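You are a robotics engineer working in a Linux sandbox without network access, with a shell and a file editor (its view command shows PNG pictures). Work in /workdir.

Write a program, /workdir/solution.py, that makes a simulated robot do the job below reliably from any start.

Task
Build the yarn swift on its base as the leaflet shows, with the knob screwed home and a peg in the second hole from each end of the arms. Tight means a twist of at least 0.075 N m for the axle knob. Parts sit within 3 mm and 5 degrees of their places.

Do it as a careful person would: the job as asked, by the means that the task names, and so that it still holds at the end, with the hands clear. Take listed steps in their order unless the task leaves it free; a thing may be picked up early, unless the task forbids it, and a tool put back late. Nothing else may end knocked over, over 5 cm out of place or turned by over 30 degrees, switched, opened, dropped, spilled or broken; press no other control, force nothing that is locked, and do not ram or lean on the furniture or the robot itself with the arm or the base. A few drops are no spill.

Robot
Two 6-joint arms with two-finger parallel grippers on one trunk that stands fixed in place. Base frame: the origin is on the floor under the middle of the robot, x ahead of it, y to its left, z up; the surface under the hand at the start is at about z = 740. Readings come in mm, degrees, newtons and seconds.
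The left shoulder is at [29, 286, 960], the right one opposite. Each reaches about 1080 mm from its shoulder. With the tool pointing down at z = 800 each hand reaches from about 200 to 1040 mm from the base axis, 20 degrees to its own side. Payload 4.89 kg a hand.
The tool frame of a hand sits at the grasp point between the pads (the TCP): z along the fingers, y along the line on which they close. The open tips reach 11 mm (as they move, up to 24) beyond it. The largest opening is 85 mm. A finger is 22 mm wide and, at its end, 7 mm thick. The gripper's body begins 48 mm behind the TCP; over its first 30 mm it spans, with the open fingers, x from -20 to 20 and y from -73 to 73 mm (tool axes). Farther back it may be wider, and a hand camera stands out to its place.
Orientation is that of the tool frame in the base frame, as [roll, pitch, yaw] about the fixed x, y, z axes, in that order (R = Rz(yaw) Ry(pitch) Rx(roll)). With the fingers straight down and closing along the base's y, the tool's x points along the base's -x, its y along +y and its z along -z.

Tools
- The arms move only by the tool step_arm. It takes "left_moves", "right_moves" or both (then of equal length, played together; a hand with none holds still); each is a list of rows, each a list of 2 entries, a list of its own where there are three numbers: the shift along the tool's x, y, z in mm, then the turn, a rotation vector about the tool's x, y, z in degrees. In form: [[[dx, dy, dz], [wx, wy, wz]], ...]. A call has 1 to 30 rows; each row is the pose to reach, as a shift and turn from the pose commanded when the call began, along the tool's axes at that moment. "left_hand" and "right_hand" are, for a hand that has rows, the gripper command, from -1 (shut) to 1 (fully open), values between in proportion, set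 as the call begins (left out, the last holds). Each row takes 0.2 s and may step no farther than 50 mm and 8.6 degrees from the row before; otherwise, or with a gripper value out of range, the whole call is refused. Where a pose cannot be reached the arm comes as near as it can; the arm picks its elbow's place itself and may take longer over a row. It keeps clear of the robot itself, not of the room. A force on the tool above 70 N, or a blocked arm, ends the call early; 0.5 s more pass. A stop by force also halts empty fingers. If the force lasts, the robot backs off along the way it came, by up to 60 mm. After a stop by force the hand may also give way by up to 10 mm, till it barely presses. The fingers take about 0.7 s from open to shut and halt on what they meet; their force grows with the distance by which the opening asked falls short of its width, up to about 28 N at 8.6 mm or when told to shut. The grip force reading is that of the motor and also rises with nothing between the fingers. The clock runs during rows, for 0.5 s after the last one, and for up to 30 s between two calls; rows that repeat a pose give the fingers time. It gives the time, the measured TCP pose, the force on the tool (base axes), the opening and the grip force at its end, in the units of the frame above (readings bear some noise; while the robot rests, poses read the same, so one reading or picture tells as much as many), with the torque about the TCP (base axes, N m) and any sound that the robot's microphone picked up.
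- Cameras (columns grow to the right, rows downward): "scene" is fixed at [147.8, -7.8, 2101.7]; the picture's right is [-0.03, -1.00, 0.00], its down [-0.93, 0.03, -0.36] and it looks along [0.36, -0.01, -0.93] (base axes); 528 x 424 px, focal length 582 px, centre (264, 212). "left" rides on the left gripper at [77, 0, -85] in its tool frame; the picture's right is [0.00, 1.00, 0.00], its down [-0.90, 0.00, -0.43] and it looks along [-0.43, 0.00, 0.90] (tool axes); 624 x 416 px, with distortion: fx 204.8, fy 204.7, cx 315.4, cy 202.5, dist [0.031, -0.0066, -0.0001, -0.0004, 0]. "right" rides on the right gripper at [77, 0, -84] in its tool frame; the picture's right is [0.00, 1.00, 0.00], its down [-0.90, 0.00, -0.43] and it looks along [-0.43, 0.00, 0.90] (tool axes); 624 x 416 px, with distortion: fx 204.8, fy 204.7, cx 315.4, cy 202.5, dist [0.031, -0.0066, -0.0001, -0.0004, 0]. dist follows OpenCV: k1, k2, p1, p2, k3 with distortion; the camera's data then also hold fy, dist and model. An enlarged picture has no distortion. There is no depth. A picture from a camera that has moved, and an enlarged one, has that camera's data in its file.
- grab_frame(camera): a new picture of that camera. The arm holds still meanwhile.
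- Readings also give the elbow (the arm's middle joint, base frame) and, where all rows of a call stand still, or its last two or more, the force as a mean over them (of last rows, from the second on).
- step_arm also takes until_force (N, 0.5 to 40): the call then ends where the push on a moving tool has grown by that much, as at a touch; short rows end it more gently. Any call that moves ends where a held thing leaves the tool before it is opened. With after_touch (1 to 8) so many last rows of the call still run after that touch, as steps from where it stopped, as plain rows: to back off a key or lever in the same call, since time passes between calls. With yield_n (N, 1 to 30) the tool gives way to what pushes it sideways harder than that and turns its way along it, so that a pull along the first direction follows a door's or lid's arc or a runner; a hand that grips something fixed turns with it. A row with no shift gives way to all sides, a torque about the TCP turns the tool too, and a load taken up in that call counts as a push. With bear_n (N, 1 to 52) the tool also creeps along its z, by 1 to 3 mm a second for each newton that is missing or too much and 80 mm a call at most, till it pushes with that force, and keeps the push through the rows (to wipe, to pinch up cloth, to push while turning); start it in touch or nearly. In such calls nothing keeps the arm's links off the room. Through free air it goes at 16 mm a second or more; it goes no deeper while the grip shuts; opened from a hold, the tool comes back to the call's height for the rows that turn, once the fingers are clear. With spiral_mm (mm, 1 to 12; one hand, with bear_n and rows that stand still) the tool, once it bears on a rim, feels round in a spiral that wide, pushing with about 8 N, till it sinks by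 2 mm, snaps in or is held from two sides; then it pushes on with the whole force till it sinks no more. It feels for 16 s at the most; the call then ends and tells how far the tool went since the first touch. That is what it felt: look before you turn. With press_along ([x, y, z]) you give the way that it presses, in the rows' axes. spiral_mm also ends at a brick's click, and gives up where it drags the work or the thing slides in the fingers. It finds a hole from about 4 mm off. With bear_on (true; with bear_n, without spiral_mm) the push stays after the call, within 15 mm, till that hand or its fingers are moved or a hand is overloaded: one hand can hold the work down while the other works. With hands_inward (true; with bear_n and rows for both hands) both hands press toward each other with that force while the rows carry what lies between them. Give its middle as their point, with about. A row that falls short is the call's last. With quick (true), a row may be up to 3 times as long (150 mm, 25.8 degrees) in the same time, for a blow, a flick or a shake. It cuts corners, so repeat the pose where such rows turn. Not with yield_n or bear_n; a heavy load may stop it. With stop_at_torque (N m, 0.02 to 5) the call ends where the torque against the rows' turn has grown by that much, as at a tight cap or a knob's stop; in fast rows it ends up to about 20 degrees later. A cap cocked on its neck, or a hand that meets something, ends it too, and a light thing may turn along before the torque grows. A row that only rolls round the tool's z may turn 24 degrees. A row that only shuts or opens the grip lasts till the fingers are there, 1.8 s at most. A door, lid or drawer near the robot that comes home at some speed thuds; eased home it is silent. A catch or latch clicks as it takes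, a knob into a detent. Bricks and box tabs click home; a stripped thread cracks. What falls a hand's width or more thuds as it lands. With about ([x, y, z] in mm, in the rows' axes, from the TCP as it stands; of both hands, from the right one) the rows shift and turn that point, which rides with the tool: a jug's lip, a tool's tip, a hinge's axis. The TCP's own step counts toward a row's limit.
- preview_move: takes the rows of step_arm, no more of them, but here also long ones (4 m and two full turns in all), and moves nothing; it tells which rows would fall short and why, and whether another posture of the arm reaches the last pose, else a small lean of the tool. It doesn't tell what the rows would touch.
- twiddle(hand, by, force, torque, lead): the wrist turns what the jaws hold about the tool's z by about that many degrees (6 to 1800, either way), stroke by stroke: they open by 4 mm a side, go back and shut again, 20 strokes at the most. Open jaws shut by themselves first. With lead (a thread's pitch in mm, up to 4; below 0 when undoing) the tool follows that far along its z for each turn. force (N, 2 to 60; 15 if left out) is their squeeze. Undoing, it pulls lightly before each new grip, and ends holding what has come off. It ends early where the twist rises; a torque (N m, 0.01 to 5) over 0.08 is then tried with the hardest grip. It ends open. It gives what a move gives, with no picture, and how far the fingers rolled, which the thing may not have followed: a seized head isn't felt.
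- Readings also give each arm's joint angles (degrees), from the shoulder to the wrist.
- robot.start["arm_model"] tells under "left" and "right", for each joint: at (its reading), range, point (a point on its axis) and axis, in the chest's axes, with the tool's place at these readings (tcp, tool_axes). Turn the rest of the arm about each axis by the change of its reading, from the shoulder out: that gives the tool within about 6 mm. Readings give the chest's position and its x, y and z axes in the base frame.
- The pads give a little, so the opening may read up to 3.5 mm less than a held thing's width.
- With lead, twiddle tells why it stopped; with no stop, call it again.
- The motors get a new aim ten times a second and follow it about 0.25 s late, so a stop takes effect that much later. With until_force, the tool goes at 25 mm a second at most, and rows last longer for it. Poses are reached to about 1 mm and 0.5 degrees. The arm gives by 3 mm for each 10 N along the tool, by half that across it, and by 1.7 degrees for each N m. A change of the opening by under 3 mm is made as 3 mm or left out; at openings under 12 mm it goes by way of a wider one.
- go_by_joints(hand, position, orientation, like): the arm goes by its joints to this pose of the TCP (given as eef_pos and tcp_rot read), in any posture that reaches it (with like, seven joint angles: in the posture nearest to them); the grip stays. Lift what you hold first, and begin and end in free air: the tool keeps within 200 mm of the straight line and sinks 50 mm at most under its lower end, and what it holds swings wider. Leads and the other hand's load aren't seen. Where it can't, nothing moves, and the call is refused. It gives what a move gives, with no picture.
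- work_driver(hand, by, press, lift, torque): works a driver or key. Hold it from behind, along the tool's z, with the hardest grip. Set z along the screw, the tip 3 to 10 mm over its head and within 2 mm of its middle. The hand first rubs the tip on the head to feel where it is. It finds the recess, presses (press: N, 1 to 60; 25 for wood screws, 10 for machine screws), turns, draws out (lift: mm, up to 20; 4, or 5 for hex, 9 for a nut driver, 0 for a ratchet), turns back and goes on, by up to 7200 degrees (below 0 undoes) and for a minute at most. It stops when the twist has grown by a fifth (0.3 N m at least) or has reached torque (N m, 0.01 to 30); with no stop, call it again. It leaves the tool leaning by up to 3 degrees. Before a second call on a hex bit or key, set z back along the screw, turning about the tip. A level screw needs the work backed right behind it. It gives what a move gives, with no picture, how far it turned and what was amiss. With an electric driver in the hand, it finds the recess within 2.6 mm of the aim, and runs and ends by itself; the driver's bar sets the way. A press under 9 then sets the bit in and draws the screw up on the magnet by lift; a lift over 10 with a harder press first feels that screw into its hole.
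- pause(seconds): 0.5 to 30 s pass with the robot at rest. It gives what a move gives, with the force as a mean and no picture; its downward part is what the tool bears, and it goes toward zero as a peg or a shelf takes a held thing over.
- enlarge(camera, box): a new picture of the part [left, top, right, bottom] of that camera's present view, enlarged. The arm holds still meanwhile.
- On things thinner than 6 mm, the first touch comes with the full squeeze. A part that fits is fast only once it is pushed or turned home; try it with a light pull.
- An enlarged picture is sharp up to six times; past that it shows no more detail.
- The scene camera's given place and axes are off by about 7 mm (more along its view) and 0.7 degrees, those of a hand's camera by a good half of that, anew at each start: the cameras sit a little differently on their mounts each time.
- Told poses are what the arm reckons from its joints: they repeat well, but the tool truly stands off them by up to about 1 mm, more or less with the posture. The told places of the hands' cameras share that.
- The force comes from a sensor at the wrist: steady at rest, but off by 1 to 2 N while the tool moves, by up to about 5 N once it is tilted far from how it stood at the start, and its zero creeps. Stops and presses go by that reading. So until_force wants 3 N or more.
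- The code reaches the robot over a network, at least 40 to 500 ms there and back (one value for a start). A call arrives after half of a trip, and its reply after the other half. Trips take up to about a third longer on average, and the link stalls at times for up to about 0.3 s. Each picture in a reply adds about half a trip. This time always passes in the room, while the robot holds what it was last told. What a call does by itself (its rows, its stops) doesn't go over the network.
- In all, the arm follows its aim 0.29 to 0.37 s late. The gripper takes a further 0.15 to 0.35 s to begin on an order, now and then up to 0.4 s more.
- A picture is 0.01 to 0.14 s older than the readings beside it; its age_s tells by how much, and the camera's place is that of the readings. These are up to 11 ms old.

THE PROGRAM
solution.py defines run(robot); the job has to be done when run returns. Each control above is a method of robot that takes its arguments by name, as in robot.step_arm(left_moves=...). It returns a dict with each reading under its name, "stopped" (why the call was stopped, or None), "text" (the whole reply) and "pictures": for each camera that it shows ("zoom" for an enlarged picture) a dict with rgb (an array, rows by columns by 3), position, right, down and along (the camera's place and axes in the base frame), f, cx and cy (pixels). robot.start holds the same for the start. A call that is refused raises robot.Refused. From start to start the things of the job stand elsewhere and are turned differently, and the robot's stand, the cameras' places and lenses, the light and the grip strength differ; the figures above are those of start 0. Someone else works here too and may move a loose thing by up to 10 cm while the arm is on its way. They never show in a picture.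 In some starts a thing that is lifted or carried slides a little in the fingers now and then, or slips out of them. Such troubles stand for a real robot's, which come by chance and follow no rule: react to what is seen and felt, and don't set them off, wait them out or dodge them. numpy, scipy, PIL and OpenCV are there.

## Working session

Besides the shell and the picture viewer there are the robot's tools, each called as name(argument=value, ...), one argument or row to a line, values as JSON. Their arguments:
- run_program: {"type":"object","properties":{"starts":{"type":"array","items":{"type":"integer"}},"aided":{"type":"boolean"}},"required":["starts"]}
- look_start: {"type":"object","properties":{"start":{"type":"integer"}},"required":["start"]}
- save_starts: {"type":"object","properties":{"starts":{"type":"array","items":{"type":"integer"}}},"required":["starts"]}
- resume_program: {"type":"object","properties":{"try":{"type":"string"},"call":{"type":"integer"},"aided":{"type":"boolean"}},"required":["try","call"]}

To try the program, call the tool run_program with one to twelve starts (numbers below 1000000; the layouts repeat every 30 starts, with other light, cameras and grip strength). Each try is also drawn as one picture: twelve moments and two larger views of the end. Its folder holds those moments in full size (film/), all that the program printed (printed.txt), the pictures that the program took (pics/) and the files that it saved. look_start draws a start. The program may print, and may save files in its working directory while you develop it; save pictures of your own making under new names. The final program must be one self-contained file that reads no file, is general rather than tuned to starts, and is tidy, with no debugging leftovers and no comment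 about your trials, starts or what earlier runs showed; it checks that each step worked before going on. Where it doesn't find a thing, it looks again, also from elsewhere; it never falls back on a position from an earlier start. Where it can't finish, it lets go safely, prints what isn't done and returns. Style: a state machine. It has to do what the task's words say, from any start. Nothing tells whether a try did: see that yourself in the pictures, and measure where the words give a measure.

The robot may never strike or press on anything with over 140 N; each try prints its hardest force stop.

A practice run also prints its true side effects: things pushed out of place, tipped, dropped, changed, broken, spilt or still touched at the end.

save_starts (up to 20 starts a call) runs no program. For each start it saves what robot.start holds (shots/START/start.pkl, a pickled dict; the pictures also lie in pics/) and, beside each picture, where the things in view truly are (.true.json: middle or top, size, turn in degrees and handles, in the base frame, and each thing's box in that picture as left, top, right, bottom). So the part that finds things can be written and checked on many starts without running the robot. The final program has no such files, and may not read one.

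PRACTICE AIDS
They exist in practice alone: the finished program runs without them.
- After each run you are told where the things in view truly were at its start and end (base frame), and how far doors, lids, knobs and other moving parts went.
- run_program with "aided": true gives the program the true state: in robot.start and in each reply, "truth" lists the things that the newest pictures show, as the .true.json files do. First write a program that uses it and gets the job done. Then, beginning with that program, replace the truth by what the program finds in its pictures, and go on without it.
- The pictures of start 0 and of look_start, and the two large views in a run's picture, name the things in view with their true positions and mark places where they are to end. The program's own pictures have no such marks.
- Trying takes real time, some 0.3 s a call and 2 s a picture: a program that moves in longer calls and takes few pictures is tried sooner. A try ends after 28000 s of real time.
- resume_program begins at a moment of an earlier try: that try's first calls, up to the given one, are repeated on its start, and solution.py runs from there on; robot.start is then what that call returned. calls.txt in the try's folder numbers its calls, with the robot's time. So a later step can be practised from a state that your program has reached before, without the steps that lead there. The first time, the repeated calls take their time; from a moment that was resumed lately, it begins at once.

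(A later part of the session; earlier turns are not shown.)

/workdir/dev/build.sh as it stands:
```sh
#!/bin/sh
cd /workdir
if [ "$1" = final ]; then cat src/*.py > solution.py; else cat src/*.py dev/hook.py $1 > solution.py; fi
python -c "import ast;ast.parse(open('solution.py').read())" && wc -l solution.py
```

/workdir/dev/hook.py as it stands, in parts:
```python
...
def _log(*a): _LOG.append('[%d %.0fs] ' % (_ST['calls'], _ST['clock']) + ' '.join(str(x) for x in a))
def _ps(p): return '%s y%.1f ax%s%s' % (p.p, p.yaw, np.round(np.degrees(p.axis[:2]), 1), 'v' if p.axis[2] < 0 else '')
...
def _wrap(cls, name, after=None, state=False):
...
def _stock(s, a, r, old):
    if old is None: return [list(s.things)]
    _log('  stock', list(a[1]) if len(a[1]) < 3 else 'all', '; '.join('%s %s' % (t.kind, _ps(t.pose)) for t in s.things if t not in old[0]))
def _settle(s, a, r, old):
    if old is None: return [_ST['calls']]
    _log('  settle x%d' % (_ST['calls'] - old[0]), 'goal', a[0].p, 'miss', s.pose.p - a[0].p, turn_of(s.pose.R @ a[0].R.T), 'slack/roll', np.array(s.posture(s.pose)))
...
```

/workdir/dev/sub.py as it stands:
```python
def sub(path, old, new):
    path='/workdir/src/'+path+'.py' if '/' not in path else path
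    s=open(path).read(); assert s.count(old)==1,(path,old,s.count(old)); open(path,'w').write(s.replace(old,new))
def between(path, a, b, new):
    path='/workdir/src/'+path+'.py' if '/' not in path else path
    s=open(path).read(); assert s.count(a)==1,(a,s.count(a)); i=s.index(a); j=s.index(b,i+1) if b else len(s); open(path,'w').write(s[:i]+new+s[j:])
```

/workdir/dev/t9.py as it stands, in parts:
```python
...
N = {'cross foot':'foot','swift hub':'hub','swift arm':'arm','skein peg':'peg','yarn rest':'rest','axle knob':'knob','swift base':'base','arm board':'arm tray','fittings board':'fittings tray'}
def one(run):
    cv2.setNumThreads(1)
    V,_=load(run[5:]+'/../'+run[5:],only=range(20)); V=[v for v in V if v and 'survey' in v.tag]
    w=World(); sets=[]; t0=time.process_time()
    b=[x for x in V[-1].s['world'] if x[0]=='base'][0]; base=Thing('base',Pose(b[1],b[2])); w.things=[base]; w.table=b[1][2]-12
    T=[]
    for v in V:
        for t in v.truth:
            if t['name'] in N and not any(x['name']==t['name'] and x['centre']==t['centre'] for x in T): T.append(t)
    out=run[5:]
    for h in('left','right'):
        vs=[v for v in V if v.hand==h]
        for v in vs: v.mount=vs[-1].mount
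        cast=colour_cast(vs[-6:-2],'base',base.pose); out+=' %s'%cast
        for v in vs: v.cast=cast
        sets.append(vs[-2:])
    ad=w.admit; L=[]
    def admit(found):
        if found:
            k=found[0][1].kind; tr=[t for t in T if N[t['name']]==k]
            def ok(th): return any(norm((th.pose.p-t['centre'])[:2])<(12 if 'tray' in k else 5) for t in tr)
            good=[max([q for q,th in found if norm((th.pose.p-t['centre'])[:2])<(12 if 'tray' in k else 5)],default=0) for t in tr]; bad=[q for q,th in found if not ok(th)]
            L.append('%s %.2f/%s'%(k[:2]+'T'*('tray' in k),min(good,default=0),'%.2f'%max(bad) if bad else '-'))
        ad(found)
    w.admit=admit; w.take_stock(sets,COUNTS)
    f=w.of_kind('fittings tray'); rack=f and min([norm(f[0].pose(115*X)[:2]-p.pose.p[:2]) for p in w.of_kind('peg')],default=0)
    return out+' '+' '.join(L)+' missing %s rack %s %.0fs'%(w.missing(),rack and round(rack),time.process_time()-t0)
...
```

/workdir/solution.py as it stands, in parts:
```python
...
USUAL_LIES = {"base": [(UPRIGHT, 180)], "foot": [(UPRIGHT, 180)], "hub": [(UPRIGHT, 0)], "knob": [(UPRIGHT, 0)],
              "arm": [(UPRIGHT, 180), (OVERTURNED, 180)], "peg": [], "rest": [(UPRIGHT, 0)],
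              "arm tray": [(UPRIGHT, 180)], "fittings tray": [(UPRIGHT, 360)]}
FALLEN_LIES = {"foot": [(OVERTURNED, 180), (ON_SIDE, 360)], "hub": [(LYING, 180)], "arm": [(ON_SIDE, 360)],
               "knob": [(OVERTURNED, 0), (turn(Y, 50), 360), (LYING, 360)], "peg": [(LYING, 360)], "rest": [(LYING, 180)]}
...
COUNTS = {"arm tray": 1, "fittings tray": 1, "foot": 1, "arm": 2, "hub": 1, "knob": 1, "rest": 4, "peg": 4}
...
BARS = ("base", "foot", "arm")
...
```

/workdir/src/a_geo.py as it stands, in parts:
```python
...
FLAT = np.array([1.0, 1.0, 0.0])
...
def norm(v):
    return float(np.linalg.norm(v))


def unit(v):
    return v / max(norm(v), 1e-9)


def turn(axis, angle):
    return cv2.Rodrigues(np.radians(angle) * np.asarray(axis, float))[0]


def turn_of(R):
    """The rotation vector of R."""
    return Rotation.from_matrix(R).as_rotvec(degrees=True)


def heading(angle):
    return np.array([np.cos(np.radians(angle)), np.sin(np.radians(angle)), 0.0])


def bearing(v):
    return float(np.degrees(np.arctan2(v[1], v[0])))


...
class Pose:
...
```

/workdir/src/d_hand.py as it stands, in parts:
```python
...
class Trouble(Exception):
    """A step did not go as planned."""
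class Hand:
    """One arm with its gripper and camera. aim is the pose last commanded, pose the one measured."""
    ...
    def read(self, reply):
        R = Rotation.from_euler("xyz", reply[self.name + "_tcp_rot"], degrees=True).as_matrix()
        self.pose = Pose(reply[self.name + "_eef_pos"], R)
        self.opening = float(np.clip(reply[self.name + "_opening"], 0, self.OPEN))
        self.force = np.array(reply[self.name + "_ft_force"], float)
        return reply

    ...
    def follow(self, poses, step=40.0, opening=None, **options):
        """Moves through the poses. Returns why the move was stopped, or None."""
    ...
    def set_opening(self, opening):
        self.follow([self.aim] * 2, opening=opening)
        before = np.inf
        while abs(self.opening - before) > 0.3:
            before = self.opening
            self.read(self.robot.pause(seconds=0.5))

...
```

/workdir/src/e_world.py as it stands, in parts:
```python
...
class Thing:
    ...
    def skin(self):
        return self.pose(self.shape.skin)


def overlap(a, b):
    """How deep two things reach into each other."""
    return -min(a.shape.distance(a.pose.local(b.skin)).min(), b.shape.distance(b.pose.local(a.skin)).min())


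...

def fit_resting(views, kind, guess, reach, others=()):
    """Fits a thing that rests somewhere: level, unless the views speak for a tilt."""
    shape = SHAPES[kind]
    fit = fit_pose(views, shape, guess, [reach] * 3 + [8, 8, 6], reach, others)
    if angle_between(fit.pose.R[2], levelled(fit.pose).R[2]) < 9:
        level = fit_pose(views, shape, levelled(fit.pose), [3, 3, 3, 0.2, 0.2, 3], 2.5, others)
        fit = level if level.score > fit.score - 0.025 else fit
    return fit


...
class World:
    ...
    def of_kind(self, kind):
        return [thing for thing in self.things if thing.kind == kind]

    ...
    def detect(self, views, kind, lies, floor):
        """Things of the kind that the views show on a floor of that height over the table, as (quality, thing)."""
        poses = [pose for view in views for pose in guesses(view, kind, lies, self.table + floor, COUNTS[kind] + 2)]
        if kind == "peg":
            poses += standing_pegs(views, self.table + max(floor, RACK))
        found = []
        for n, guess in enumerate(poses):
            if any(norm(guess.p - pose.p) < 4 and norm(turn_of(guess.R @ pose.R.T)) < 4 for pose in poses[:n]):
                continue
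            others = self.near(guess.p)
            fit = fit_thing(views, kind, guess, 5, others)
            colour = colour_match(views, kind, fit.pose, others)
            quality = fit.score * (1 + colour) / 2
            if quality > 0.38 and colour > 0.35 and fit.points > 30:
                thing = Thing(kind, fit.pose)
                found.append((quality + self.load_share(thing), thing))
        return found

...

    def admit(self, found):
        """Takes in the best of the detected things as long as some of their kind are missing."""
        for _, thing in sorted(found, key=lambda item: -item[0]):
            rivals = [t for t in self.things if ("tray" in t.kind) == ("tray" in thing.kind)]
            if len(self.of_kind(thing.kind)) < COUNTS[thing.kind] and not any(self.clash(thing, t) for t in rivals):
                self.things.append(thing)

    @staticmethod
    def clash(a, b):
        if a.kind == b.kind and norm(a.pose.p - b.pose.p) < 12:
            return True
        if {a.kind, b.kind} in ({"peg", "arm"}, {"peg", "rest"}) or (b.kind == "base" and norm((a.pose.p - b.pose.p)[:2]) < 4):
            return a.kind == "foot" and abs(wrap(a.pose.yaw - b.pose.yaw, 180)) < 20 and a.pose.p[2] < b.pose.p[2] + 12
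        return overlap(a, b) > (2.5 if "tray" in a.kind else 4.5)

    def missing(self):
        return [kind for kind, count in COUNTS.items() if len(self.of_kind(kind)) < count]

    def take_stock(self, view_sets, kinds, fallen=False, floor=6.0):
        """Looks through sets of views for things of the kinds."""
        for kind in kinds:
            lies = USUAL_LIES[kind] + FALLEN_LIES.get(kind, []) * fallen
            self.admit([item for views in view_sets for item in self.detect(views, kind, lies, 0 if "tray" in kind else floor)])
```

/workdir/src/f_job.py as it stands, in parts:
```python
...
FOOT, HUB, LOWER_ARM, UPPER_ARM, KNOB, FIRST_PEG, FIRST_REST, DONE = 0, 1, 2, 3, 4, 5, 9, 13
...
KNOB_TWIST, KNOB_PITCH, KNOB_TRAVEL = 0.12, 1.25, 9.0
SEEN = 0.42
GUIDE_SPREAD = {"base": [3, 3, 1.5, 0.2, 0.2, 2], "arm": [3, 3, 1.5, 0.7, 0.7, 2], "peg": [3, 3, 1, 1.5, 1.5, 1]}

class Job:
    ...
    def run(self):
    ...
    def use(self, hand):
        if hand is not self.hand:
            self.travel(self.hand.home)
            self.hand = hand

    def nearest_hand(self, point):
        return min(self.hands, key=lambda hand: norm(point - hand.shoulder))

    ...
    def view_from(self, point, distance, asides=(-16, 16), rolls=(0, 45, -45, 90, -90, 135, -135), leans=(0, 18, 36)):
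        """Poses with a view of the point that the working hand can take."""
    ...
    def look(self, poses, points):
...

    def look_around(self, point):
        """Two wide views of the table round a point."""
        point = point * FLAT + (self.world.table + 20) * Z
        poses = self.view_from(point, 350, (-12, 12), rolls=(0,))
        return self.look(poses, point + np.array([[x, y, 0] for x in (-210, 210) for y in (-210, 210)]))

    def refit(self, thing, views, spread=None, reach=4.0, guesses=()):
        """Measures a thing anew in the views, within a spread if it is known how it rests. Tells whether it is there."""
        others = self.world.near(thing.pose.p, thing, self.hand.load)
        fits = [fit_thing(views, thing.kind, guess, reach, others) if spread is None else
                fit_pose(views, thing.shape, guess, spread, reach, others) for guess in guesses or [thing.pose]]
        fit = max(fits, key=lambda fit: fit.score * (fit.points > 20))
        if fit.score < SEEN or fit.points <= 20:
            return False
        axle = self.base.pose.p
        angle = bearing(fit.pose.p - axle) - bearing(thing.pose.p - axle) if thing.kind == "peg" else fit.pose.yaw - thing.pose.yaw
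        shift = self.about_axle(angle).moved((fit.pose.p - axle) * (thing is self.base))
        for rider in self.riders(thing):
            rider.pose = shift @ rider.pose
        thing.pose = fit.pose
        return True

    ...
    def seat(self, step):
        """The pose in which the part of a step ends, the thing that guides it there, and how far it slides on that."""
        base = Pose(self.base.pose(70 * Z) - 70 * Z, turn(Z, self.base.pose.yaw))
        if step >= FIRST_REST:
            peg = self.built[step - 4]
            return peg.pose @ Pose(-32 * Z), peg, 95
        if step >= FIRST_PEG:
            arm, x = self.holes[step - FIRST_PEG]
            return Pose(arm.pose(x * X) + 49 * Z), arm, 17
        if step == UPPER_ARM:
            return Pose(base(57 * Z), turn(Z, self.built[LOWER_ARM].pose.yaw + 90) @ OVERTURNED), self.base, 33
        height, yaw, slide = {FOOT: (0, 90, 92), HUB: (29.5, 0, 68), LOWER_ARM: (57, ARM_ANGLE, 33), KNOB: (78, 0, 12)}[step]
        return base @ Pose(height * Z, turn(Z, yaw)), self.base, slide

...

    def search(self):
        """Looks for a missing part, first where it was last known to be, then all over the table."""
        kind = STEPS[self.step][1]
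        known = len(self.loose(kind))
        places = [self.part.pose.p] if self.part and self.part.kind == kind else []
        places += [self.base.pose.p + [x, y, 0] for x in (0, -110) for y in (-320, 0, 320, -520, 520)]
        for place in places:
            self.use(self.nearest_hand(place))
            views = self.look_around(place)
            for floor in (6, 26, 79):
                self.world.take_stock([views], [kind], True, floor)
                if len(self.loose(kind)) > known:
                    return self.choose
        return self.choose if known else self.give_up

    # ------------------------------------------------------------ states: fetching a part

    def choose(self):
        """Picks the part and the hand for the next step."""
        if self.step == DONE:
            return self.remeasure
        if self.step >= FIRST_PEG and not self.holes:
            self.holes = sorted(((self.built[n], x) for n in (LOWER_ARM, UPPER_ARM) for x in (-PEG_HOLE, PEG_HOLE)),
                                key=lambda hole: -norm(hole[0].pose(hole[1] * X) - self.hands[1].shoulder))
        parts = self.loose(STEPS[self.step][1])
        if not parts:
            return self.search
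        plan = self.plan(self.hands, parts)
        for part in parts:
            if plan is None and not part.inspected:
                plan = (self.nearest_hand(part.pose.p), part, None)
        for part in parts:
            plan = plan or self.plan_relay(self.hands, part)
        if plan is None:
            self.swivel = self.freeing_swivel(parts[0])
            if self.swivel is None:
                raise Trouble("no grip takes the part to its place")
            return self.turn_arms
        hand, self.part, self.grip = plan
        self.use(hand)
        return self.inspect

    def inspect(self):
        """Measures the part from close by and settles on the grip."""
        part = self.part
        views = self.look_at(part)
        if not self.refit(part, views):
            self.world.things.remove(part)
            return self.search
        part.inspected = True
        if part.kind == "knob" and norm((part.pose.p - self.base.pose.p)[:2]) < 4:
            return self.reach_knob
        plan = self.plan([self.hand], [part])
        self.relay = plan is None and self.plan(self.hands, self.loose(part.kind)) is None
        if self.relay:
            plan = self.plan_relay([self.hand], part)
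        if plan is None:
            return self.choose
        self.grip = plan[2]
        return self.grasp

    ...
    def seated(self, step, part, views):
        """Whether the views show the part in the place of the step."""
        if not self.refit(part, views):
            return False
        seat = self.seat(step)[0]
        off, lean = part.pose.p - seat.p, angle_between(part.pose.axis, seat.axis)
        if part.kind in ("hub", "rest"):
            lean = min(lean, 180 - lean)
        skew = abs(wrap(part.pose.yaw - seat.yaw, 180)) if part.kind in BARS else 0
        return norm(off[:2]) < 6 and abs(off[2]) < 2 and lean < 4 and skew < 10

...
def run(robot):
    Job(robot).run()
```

```bash
cd /workdir && sed -n 84,101p runs/017_start6/log.txt | cut -c1-220; grep -n "yarn rest 4 align" -A16 runs/017_start0/log.txt | cut -c1-200 | head -40 | grep -v "refit arm\|refit base"
```

```text
[146 268s] == knob choose left pic 51
[147 273s] == knob inspect right pic 51
[151 279s]   refit knob True s0.78 n181  [ 622.96 -528.16  752.02] y4.0 ax[  2.  -17.5] d [-0.41  0.24  3.54] T[-0.  -1.2  0. ] y-64.0 t19
[151 279s]   plan right knob [ 622.96 -528.16  752.02] y4.0 ax[  2.  -17.5] grip 0
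[151 279s] == knob grasp right pic 53
[153 282s]   refit knob True s0.80 n99  [ 622.8  -527.94  752.  ] y2.8 ax[  1.6 -17.6] d [-0.16  0.23 -0.02] T[-0.2 -0.9  0. ] y-64.0 t19
[154 285s]   . step_arm {'until_force': 7} [623.3, -533.3, 770.0] F [-0.5, -0.8, 0.2] T [0.09, -0.07, 0.0] op 50.3  
[157 290s]   . step_arm {} [623.3, -533.4, 818.4] F [0.0, -1.0, -0.4] T [0.16, 0.02, -0.01] op 0.0 stopped in row 6 (right hand): the held thing left the tool; 
[157 290s] PRINT knob: the right hand was stopped: stopped in row 6 (right hand): the held thing left the tool; the commanded pose is now the measured one
[157 290s] == knob recover right pic 54
[161 297s] == knob search right pic 54
[165 302s]   stock ['knob'] 
[165 302s]   stock ['knob'] 
[165 302s]   stock ['knob'] 
[169 309s]   stock ['knob'] knob [ 623.91 -528.38  747.85] y-0.0 ax[-0.  0.]
[169 309s] == knob choose right pic 58
[169 309s] == knob inspect right pic 58
[173 315s]   refit knob True s0.58 n200 [0.58, 0.58] [ 623.53 -527.63  751.51] y-0.1 ax[-0. -0.] d [-0.38  0.75  3.66] T[ 0.5 -0.6 -0.5] y-72.0 t19
258:[399 951s] == yarn rest 4 align right pic 135
259-[403 958s]   refit peg True s0.71 n192  [ 550.88 -133.66  859.64] y-0.0 ax[0.1 0. ] d [-1.22  0.36  0.72] T[-0.1  0.3  1.6] y-59.0 t0
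260-[405 960s]   hold s0.72/0.73 [-5.76  0.89 22.85] d [ 0.06 -0.   -0.07] [-0.    0.01 -0.  ] alt [ 0.22  0.02 -0.47] [-0.02 -1.27 -0.02] T[-1.   0.7 -1. ] y-41.0 t0
261-[405 960s]   INJECT [0.29 1.27 0.  ]
262-[407 964s]   settle x2 goal [ 560.27 -126.16  947.52] miss [-0.17  0.16 -0.02] [ 0.05  0.08 -0.19] slack/roll [124.86 -12.53]
263-[407 964s] == yarn rest 4 insert right pic 138
264-[408 971s]   . step_arm {'until_force': 5} [559.7, -126.2, 842.7] F [2.4, 0.7, 1.7] T [-0.13, 0.33, -0.05] op 37.2  
265-[408 971s] == yarn rest 4 release right pic 138
266-[411 976s] == yarn rest 4 check right pic 138
267-[415 986s]   refit rest True s0.69 n277 [0.69, 0.69] [ 550.46 -133.43  825.64] y-1.3 ax[-0.  0.] d [-0.4   0.24 -2.  ] T[-0.5  0.6 -0.4] y-36.0 t0
268-[415 986s] PRINT yarn rest 4: the part is not seen in its place
269-[415 986s] == yarn rest 4 recover right pic 140
270-[419 994s] == yarn rest 4 remeasure right pic 140
--
285:[434 1042s] == yarn rest 4 align right pic 146
286-[438 1048s]   refit peg True s0.72 n187  [ 550.34 -133.51  860.02] y-0.1 ax[ 0.1 -0.1] d [-0.47  0.26  0.33] T[-0.7  0.5  2. ] y-62.0 t0
287-[440 1050s]   hold s0.74/0.75 [-6.12  0.9  22.48] d [ 0.03  0.02 -0.06] [-0.01  0.01 -0.01] alt [ 0.04  0.02 -0.07] [-0.03  0.08 -0.02] T[-1.1  1.4 -0.8] y-55.0 t0
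288-[441 1053s]   settle x1 goal [ 561.06 -133.2   947.8 ] miss [0.04 0.3  0.  ] [-0.01 -0.    0.06] slack/roll [132.19   4.51]
289-[441 1053s] == yarn rest 4 insert right pic 149
290-[442 1060s]   . step_arm {'until_force': 5} [560.7, -132.8, 843.1] F [2.2, 0.7, 1.4] T [-0.06, 0.21, 0.07] op 38.1  
291-[442 1060s] == yarn rest 4 release right pic 149
292-[445 1065s] == yarn rest 4 check right pic 149
293-[449 1073s]   refit rest True s0.70 n273 [0.7, 0.7] [ 551.05 -132.08  825.94] y-0.8 ax[-0. -0.] d [ 0.79  1.34 -2.08] T[ 0.1  0.9 -0.1] y-56.0 t0
294-[449 1073s] PRINT yarn rest 4: the part is not seen in its place
295-[449 1073s] == yarn rest 4 recover right pic 151
296-[453 1081s] == yarn rest 4 remeasure right pic 151
--
311:[468 1129s] == yarn rest 4 align right pic 157
312-[472 1135s]   refit peg True s0.71 n189  [ 549.86 -131.97  859.9 ] y0.1 ax[ 0.1 -0.1] d [-0.59  1.9   0.2 ] T[-1.1  0.   1.9] y-59.0 t0
313-[474 1137s]   hold s0.75/0.76 [-5.77  0.9  22.77] d [-0.02  0.    0.06] [-0. -0. -0.] alt [ 0.06  0.01 -0.28] [-0.02 -1.61 -0.02] T[-0.3  1.  -0.4] y-56.0 t0
314-[475 1140s]   settle x1 goal [ 560.65 -129.28  947.69] miss [ 0.15 -0.02 -0.39] [-0.15 -0.12  0.22] slack/roll [124.36  -1.88]
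```

```bash
cd /workdir && python - <<'E'
exec(open('dev/sub.py').read())
sub('f_job','''            return peg.pose @ Pose(-32 * Z), peg, 95''','''            return Pose(peg.pose(-32 * Z) * FLAT + base(74 * Z) * Z, peg.pose.R), peg, 95''')
sub('f_job','''            return Pose(arm.pose(x * X) + 49 * Z), arm, 17''','''            return Pose(arm.pose(x * X) * FLAT + base(106 * Z) * Z), arm, 17''')
sub('f_job','abs(off[2]) < 2 and','abs(off[2]) < 2.5 and')
between('f_job','    def search(self):','    # ------------------------------------------------------------ states: fetching','''    def search(self):
        """Looks for a missing part, first where it was last known to be, then all over the table.
        What the wide views suggest has to be borne out by enlarged ones."""
        kind = self.world.missing()[0]
        last = self.part.pose.p if self.part and self.part.kind == kind else self.base.pose.p
        places = [self.base.pose.p + [x, y, 0] for x in (30, -150) for y in (0, -280, 280, -540, 540)]
        for place in [last, *sorted(places, key=lambda place: norm(place - last))]:
            self.use(self.nearest_hand(place))
            for thing in self.world.suspects(self.look_around(place), kind)[:4]:
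                views = self.look_around(place, thing.pose(1.3 * thing.shape.skin))
                if self.refit(thing, views, guesses=tipped(thing), least=CLEARLY_SEEN) and self.world.allows(thing):
                    self.world.things.append(thing)
                    return self.choose
        return self.give_up

''')
between('f_job','    def look_around(','    def refit(','''    def look_around(self, place, points=None):
        """Two views from high over a place, of the table round it or enlarged to the points."""
        place = place * FLAT + (self.world.table + 20) * Z
        corners = place + np.array([[x, y, 0] for x in (-210, 210) for y in (-210, 210)])
        return self.look(self.view_from(place, 350, (-12, 12), rolls=(0,)), corners if points is None else points)

''')
sub('f_job','reach=4.0, guesses=()):','reach=4.0, guesses=(), least=SEEN):')
sub('f_job','if fit.score < SEEN or fit.points <= 20:','if fit.score < least or fit.points <= 20:')
sub('f_job','SEEN = 0.42\n','SEEN, CLEARLY_SEEN = 0.42, 0.54\n')
sub('f_job','''        if self.step == DONE:
            return self.remeasure
        if self.step >= FIRST_PEG''','''        if self.step == DONE:
            return self.remeasure
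        if self.world.missing():
            return self.search
        if self.step >= FIRST_PEG''')
sub('f_job','''        if not parts:
            return self.search
''','')
sub('f_job','''        if not self.refit(part, views):
            self.world.things.remove(part)''','''        if not self.refit(part, views, guesses=tipped(part)):
            self.world.things.remove(part)''')
sub('e_world','''def fit_resting(''','''def tipped(thing):
    """A thing's supposed pose, and that pose tipped a little to each side."""
    pose = thing.pose
    along = unit(pose.R[:, 0] * FLAT) if thing.kind in BARS else heading(bearing(pose.axis))
    tips = ((along, 14), (np.cross(Z, along), 3)) if thing.kind in BARS else ((along, 20), (np.cross(Z, along), 20))
    return [pose] + [Pose(pose.p, turn(axis, side * angle) @ pose.R) for axis, angle in tips for side in (-1, 1)]


def fit_resting(''')
sub('e_world','quality > 0.38 and colour > 0.35','quality > 0.33 and colour > 0.35')
between('e_world','    def admit(','    @staticmethod','''    def allows(self, thing):
        """Whether a thing can be where it is supposed: before the leaflet, held up, and in the way of no other."""
        rivals = [other for other in self.things if ("tray" in other.kind) == ("tray" in thing.kind)]
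        held_up = thing.skin[:, 2].min() < self.table + 18 or any(overlap(thing, other) > -6 for other in rivals)
        return thing.pose.p[0] < self.back + 30 and held_up and not any(self.clash(thing, other) for other in rivals)

''')
between('e_world','    def missing(',None,'''    def missing(self):
        return [kind for kind, count in COUNTS.items() if "tray" not in kind and len(self.of_kind(kind)) < count]

    def take_stock(self, view_sets):
        """Looks through sets of views for the things as they are laid out, and takes in the best of each kind."""
        for kind, count in COUNTS.items():
            found = [item for views in view_sets for item in self.detect(views, kind, USUAL_LIES[kind], 6 * ("tray" not in kind))]
            for _, thing in sorted(found, key=lambda item: -item[0]):
                if len(self.of_kind(kind)) < count and self.allows(thing):
                    self.things.append(thing)

    def suspects(self, views, kind):
        """Where the views suggest a thing of the kind, however it lies and on whatever, best first."""
        found = [item for floor in (4, 24, 79) for item in self.detect(views, kind, USUAL_LIES[kind] + FALLEN_LIES[kind], floor)]
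        things = [thing for _, thing in sorted(found, key=lambda item: -item[0]) if self.allows(thing)]
        return [thing for n, thing in enumerate(things) if all(norm(thing.pose.p - other.pose.p) > 3 for other in things[:n])]
''')
sub('/workdir/dev/hook.py',"_log('  stock', list(a[1]) if len(a[1]) < 3 else 'all', ","_log('  stock', ")
sub('/workdir/dev/hook.py',"def _settle(s,","""def _susp(s, a, r, old):
    if old is not None: _log('  suspects', a[1], '; '.join(_ps(t.pose) for t in r[:4]), 'TRUTH', [(t['centre'], t['yaw'], t['tilt']) for t in _ST['truth'].get(a[1], [])])
_wrap(World, 'suspects', _susp)
def _settle(s,""")
sub('/workdir/dev/hook.py',"_N = {","_N = {")
E
cat > dev/x_drop.py <<'E'
# dev only: lets the load go once in the first carry of chosen steps
_rng = np.random.default_rng(); _DROPPED = set(); _LEFT = {}
_mv = Hand.move
def _move(s, poses, step=40.0, opening=None):
    j = _ST['job']
    if s.load and j.step in _STEPS and j.step not in _DROPPED and _ST['state'] == 'align':
        left = _LEFT.setdefault(j.step, _rng.uniform(30, 420)); last = s.aim; path = []
        for p in poses:
            n = int(norm(p.p - last.p) / 40) + 1
            path += [Pose(last.p + (p.p - last.p) * k / n, turn(turn_of(p.R @ last.R.T), k / n) @ last.R) for k in range(1, n + 1)]; last = p
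        d = np.cumsum([norm(b.p - a.p) for a, b in zip([s.aim] + path, path)])
        if d[-1] > left or _LEFT.get((j.step, 'n'), 0) >= 1:
            k = max(min(int(np.searchsorted(d, left)), len(path) - 1) - 2, 0); _DROPPED.add(j.step)
            if k: s.follow(path[:k])
            s.follow(path[k:k + 4], opening=s.opening + 12); s.set_opening(0)
            _log('  DROP', j.step_name, s.pose.p); raise Trouble('dropped')
        _LEFT[j.step] -= d[-1]; _LEFT[j.step, 'n'] = 1
    return _mv(s, poses, step, opening)
Hand.move = _move
E
(cat dev/x_drop.py; echo "_STEPS = set(range(13))") > /tmp/x.py; dev/build.sh /tmp/x.py
python - <<'E'
exec(open('/workdir/dev/sub.py').read())
s=open('/workdir/dev/t9.py').read()
a=s.index("    ad=w.admit"); b=s.index("    f=w.of_kind")
s=s[:a]+'''    w.back=base.pose.p[0]+185; w.take_stock(sets); L=[]
    for th in w.things[1:]:
        e=min(norm((th.pose.p-t['centre'])[:2]) for t in T if N[t['name']]==th.kind)
        if e>(12 if 'tray' in th.kind else 4): L.append('BAD %s %.0f'%(th.kind,e))
    L.append('n%d'%len(w.things))
'''+s[b:]
open('/workdir/dev/t9.py','w').write(s)
E
timeout 300 python dev/t9.py '017_start[2346]'
```

```text
1665 solution.py
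017_start2 [-0.03 -0.03] [-0.02 -0.01] n16 missing [] rack 23 29s
017_start3 [-0.03  0.03] [0.01 0.07] n16 missing [] rack 23 28s
017_start4 [0.05 0.05] [0.04 0.11] n16 missing [] rack 23 29s
017_start6 [-0.07 -0.06] [0.   0.03] n16 missing [] rack 23 28s
```

```bash
cd /workdir && cat > dev/x_drop.py <<'E'
# dev only: lets the load go in the first carry of chosen steps
_rng = np.random.default_rng(); _DROPPED = collections.Counter(); _LEFT = {}
_mv = Hand.move
def _move(s, poses, step=40.0, opening=None):
    j = _ST['job']
    if j.step >= _END: raise KeyboardInterrupt
    if s.load and _DROPPED[j.step] < _STEPS.get(j.step, 0) and _ST['state'] == 'align':
        left = _LEFT.setdefault(j.step, _rng.uniform(30, 420)); last = s.aim; path = []
        for p in poses:
            n = int(norm(p.p - last.p) / 40) + 1
            path += [Pose(last.p + (p.p - last.p) * k / n, turn(turn_of(p.R @ last.R.T), k / n) @ last.R) for k in range(1, n + 1)]; last = p
        d = np.cumsum([norm(b.p - a.p) for a, b in zip([s.aim] + path, path)])
        if d[-1] > left or _LEFT.get((j.step, 'n'), 0) >= 1:
            k = max(min(int(np.searchsorted(d, left)), len(path) - 1) - 2, 0); _DROPPED[j.step] += 1; _LEFT.clear()
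            if k: s.follow(path[:k])
            s.follow(path[k:k + 4], opening=s.opening + 12); s.set_opening(0)
            _log('  DROP', j.step_name, s.pose.p); raise Trouble('dropped')
        _LEFT[j.step] -= d[-1]; _LEFT[j.step, 'n'] = 1
    return _mv(s, poses, step, opening)
Hand.move = _move
def _custom(job):
    try: job.run()
    except KeyboardInterrupt: print('END OF TEST')
_pr = print
def print(*a):
    if 'dropped' in str(a[0]) or 'no grip' in str(a[0]): _log('PRINT', *a)
    else: _pr(*a)
E
(cat dev/x_drop.py; echo "_STEPS, _END = ({k: 1 for k in range(5, 13)}, 99) if _rng.random() < 0.45 else ({k: 2 for k in range(5)}, 5)") > /tmp/x.py; dev/build.sh /tmp/x.py
```

```text
1673 solution.py
```

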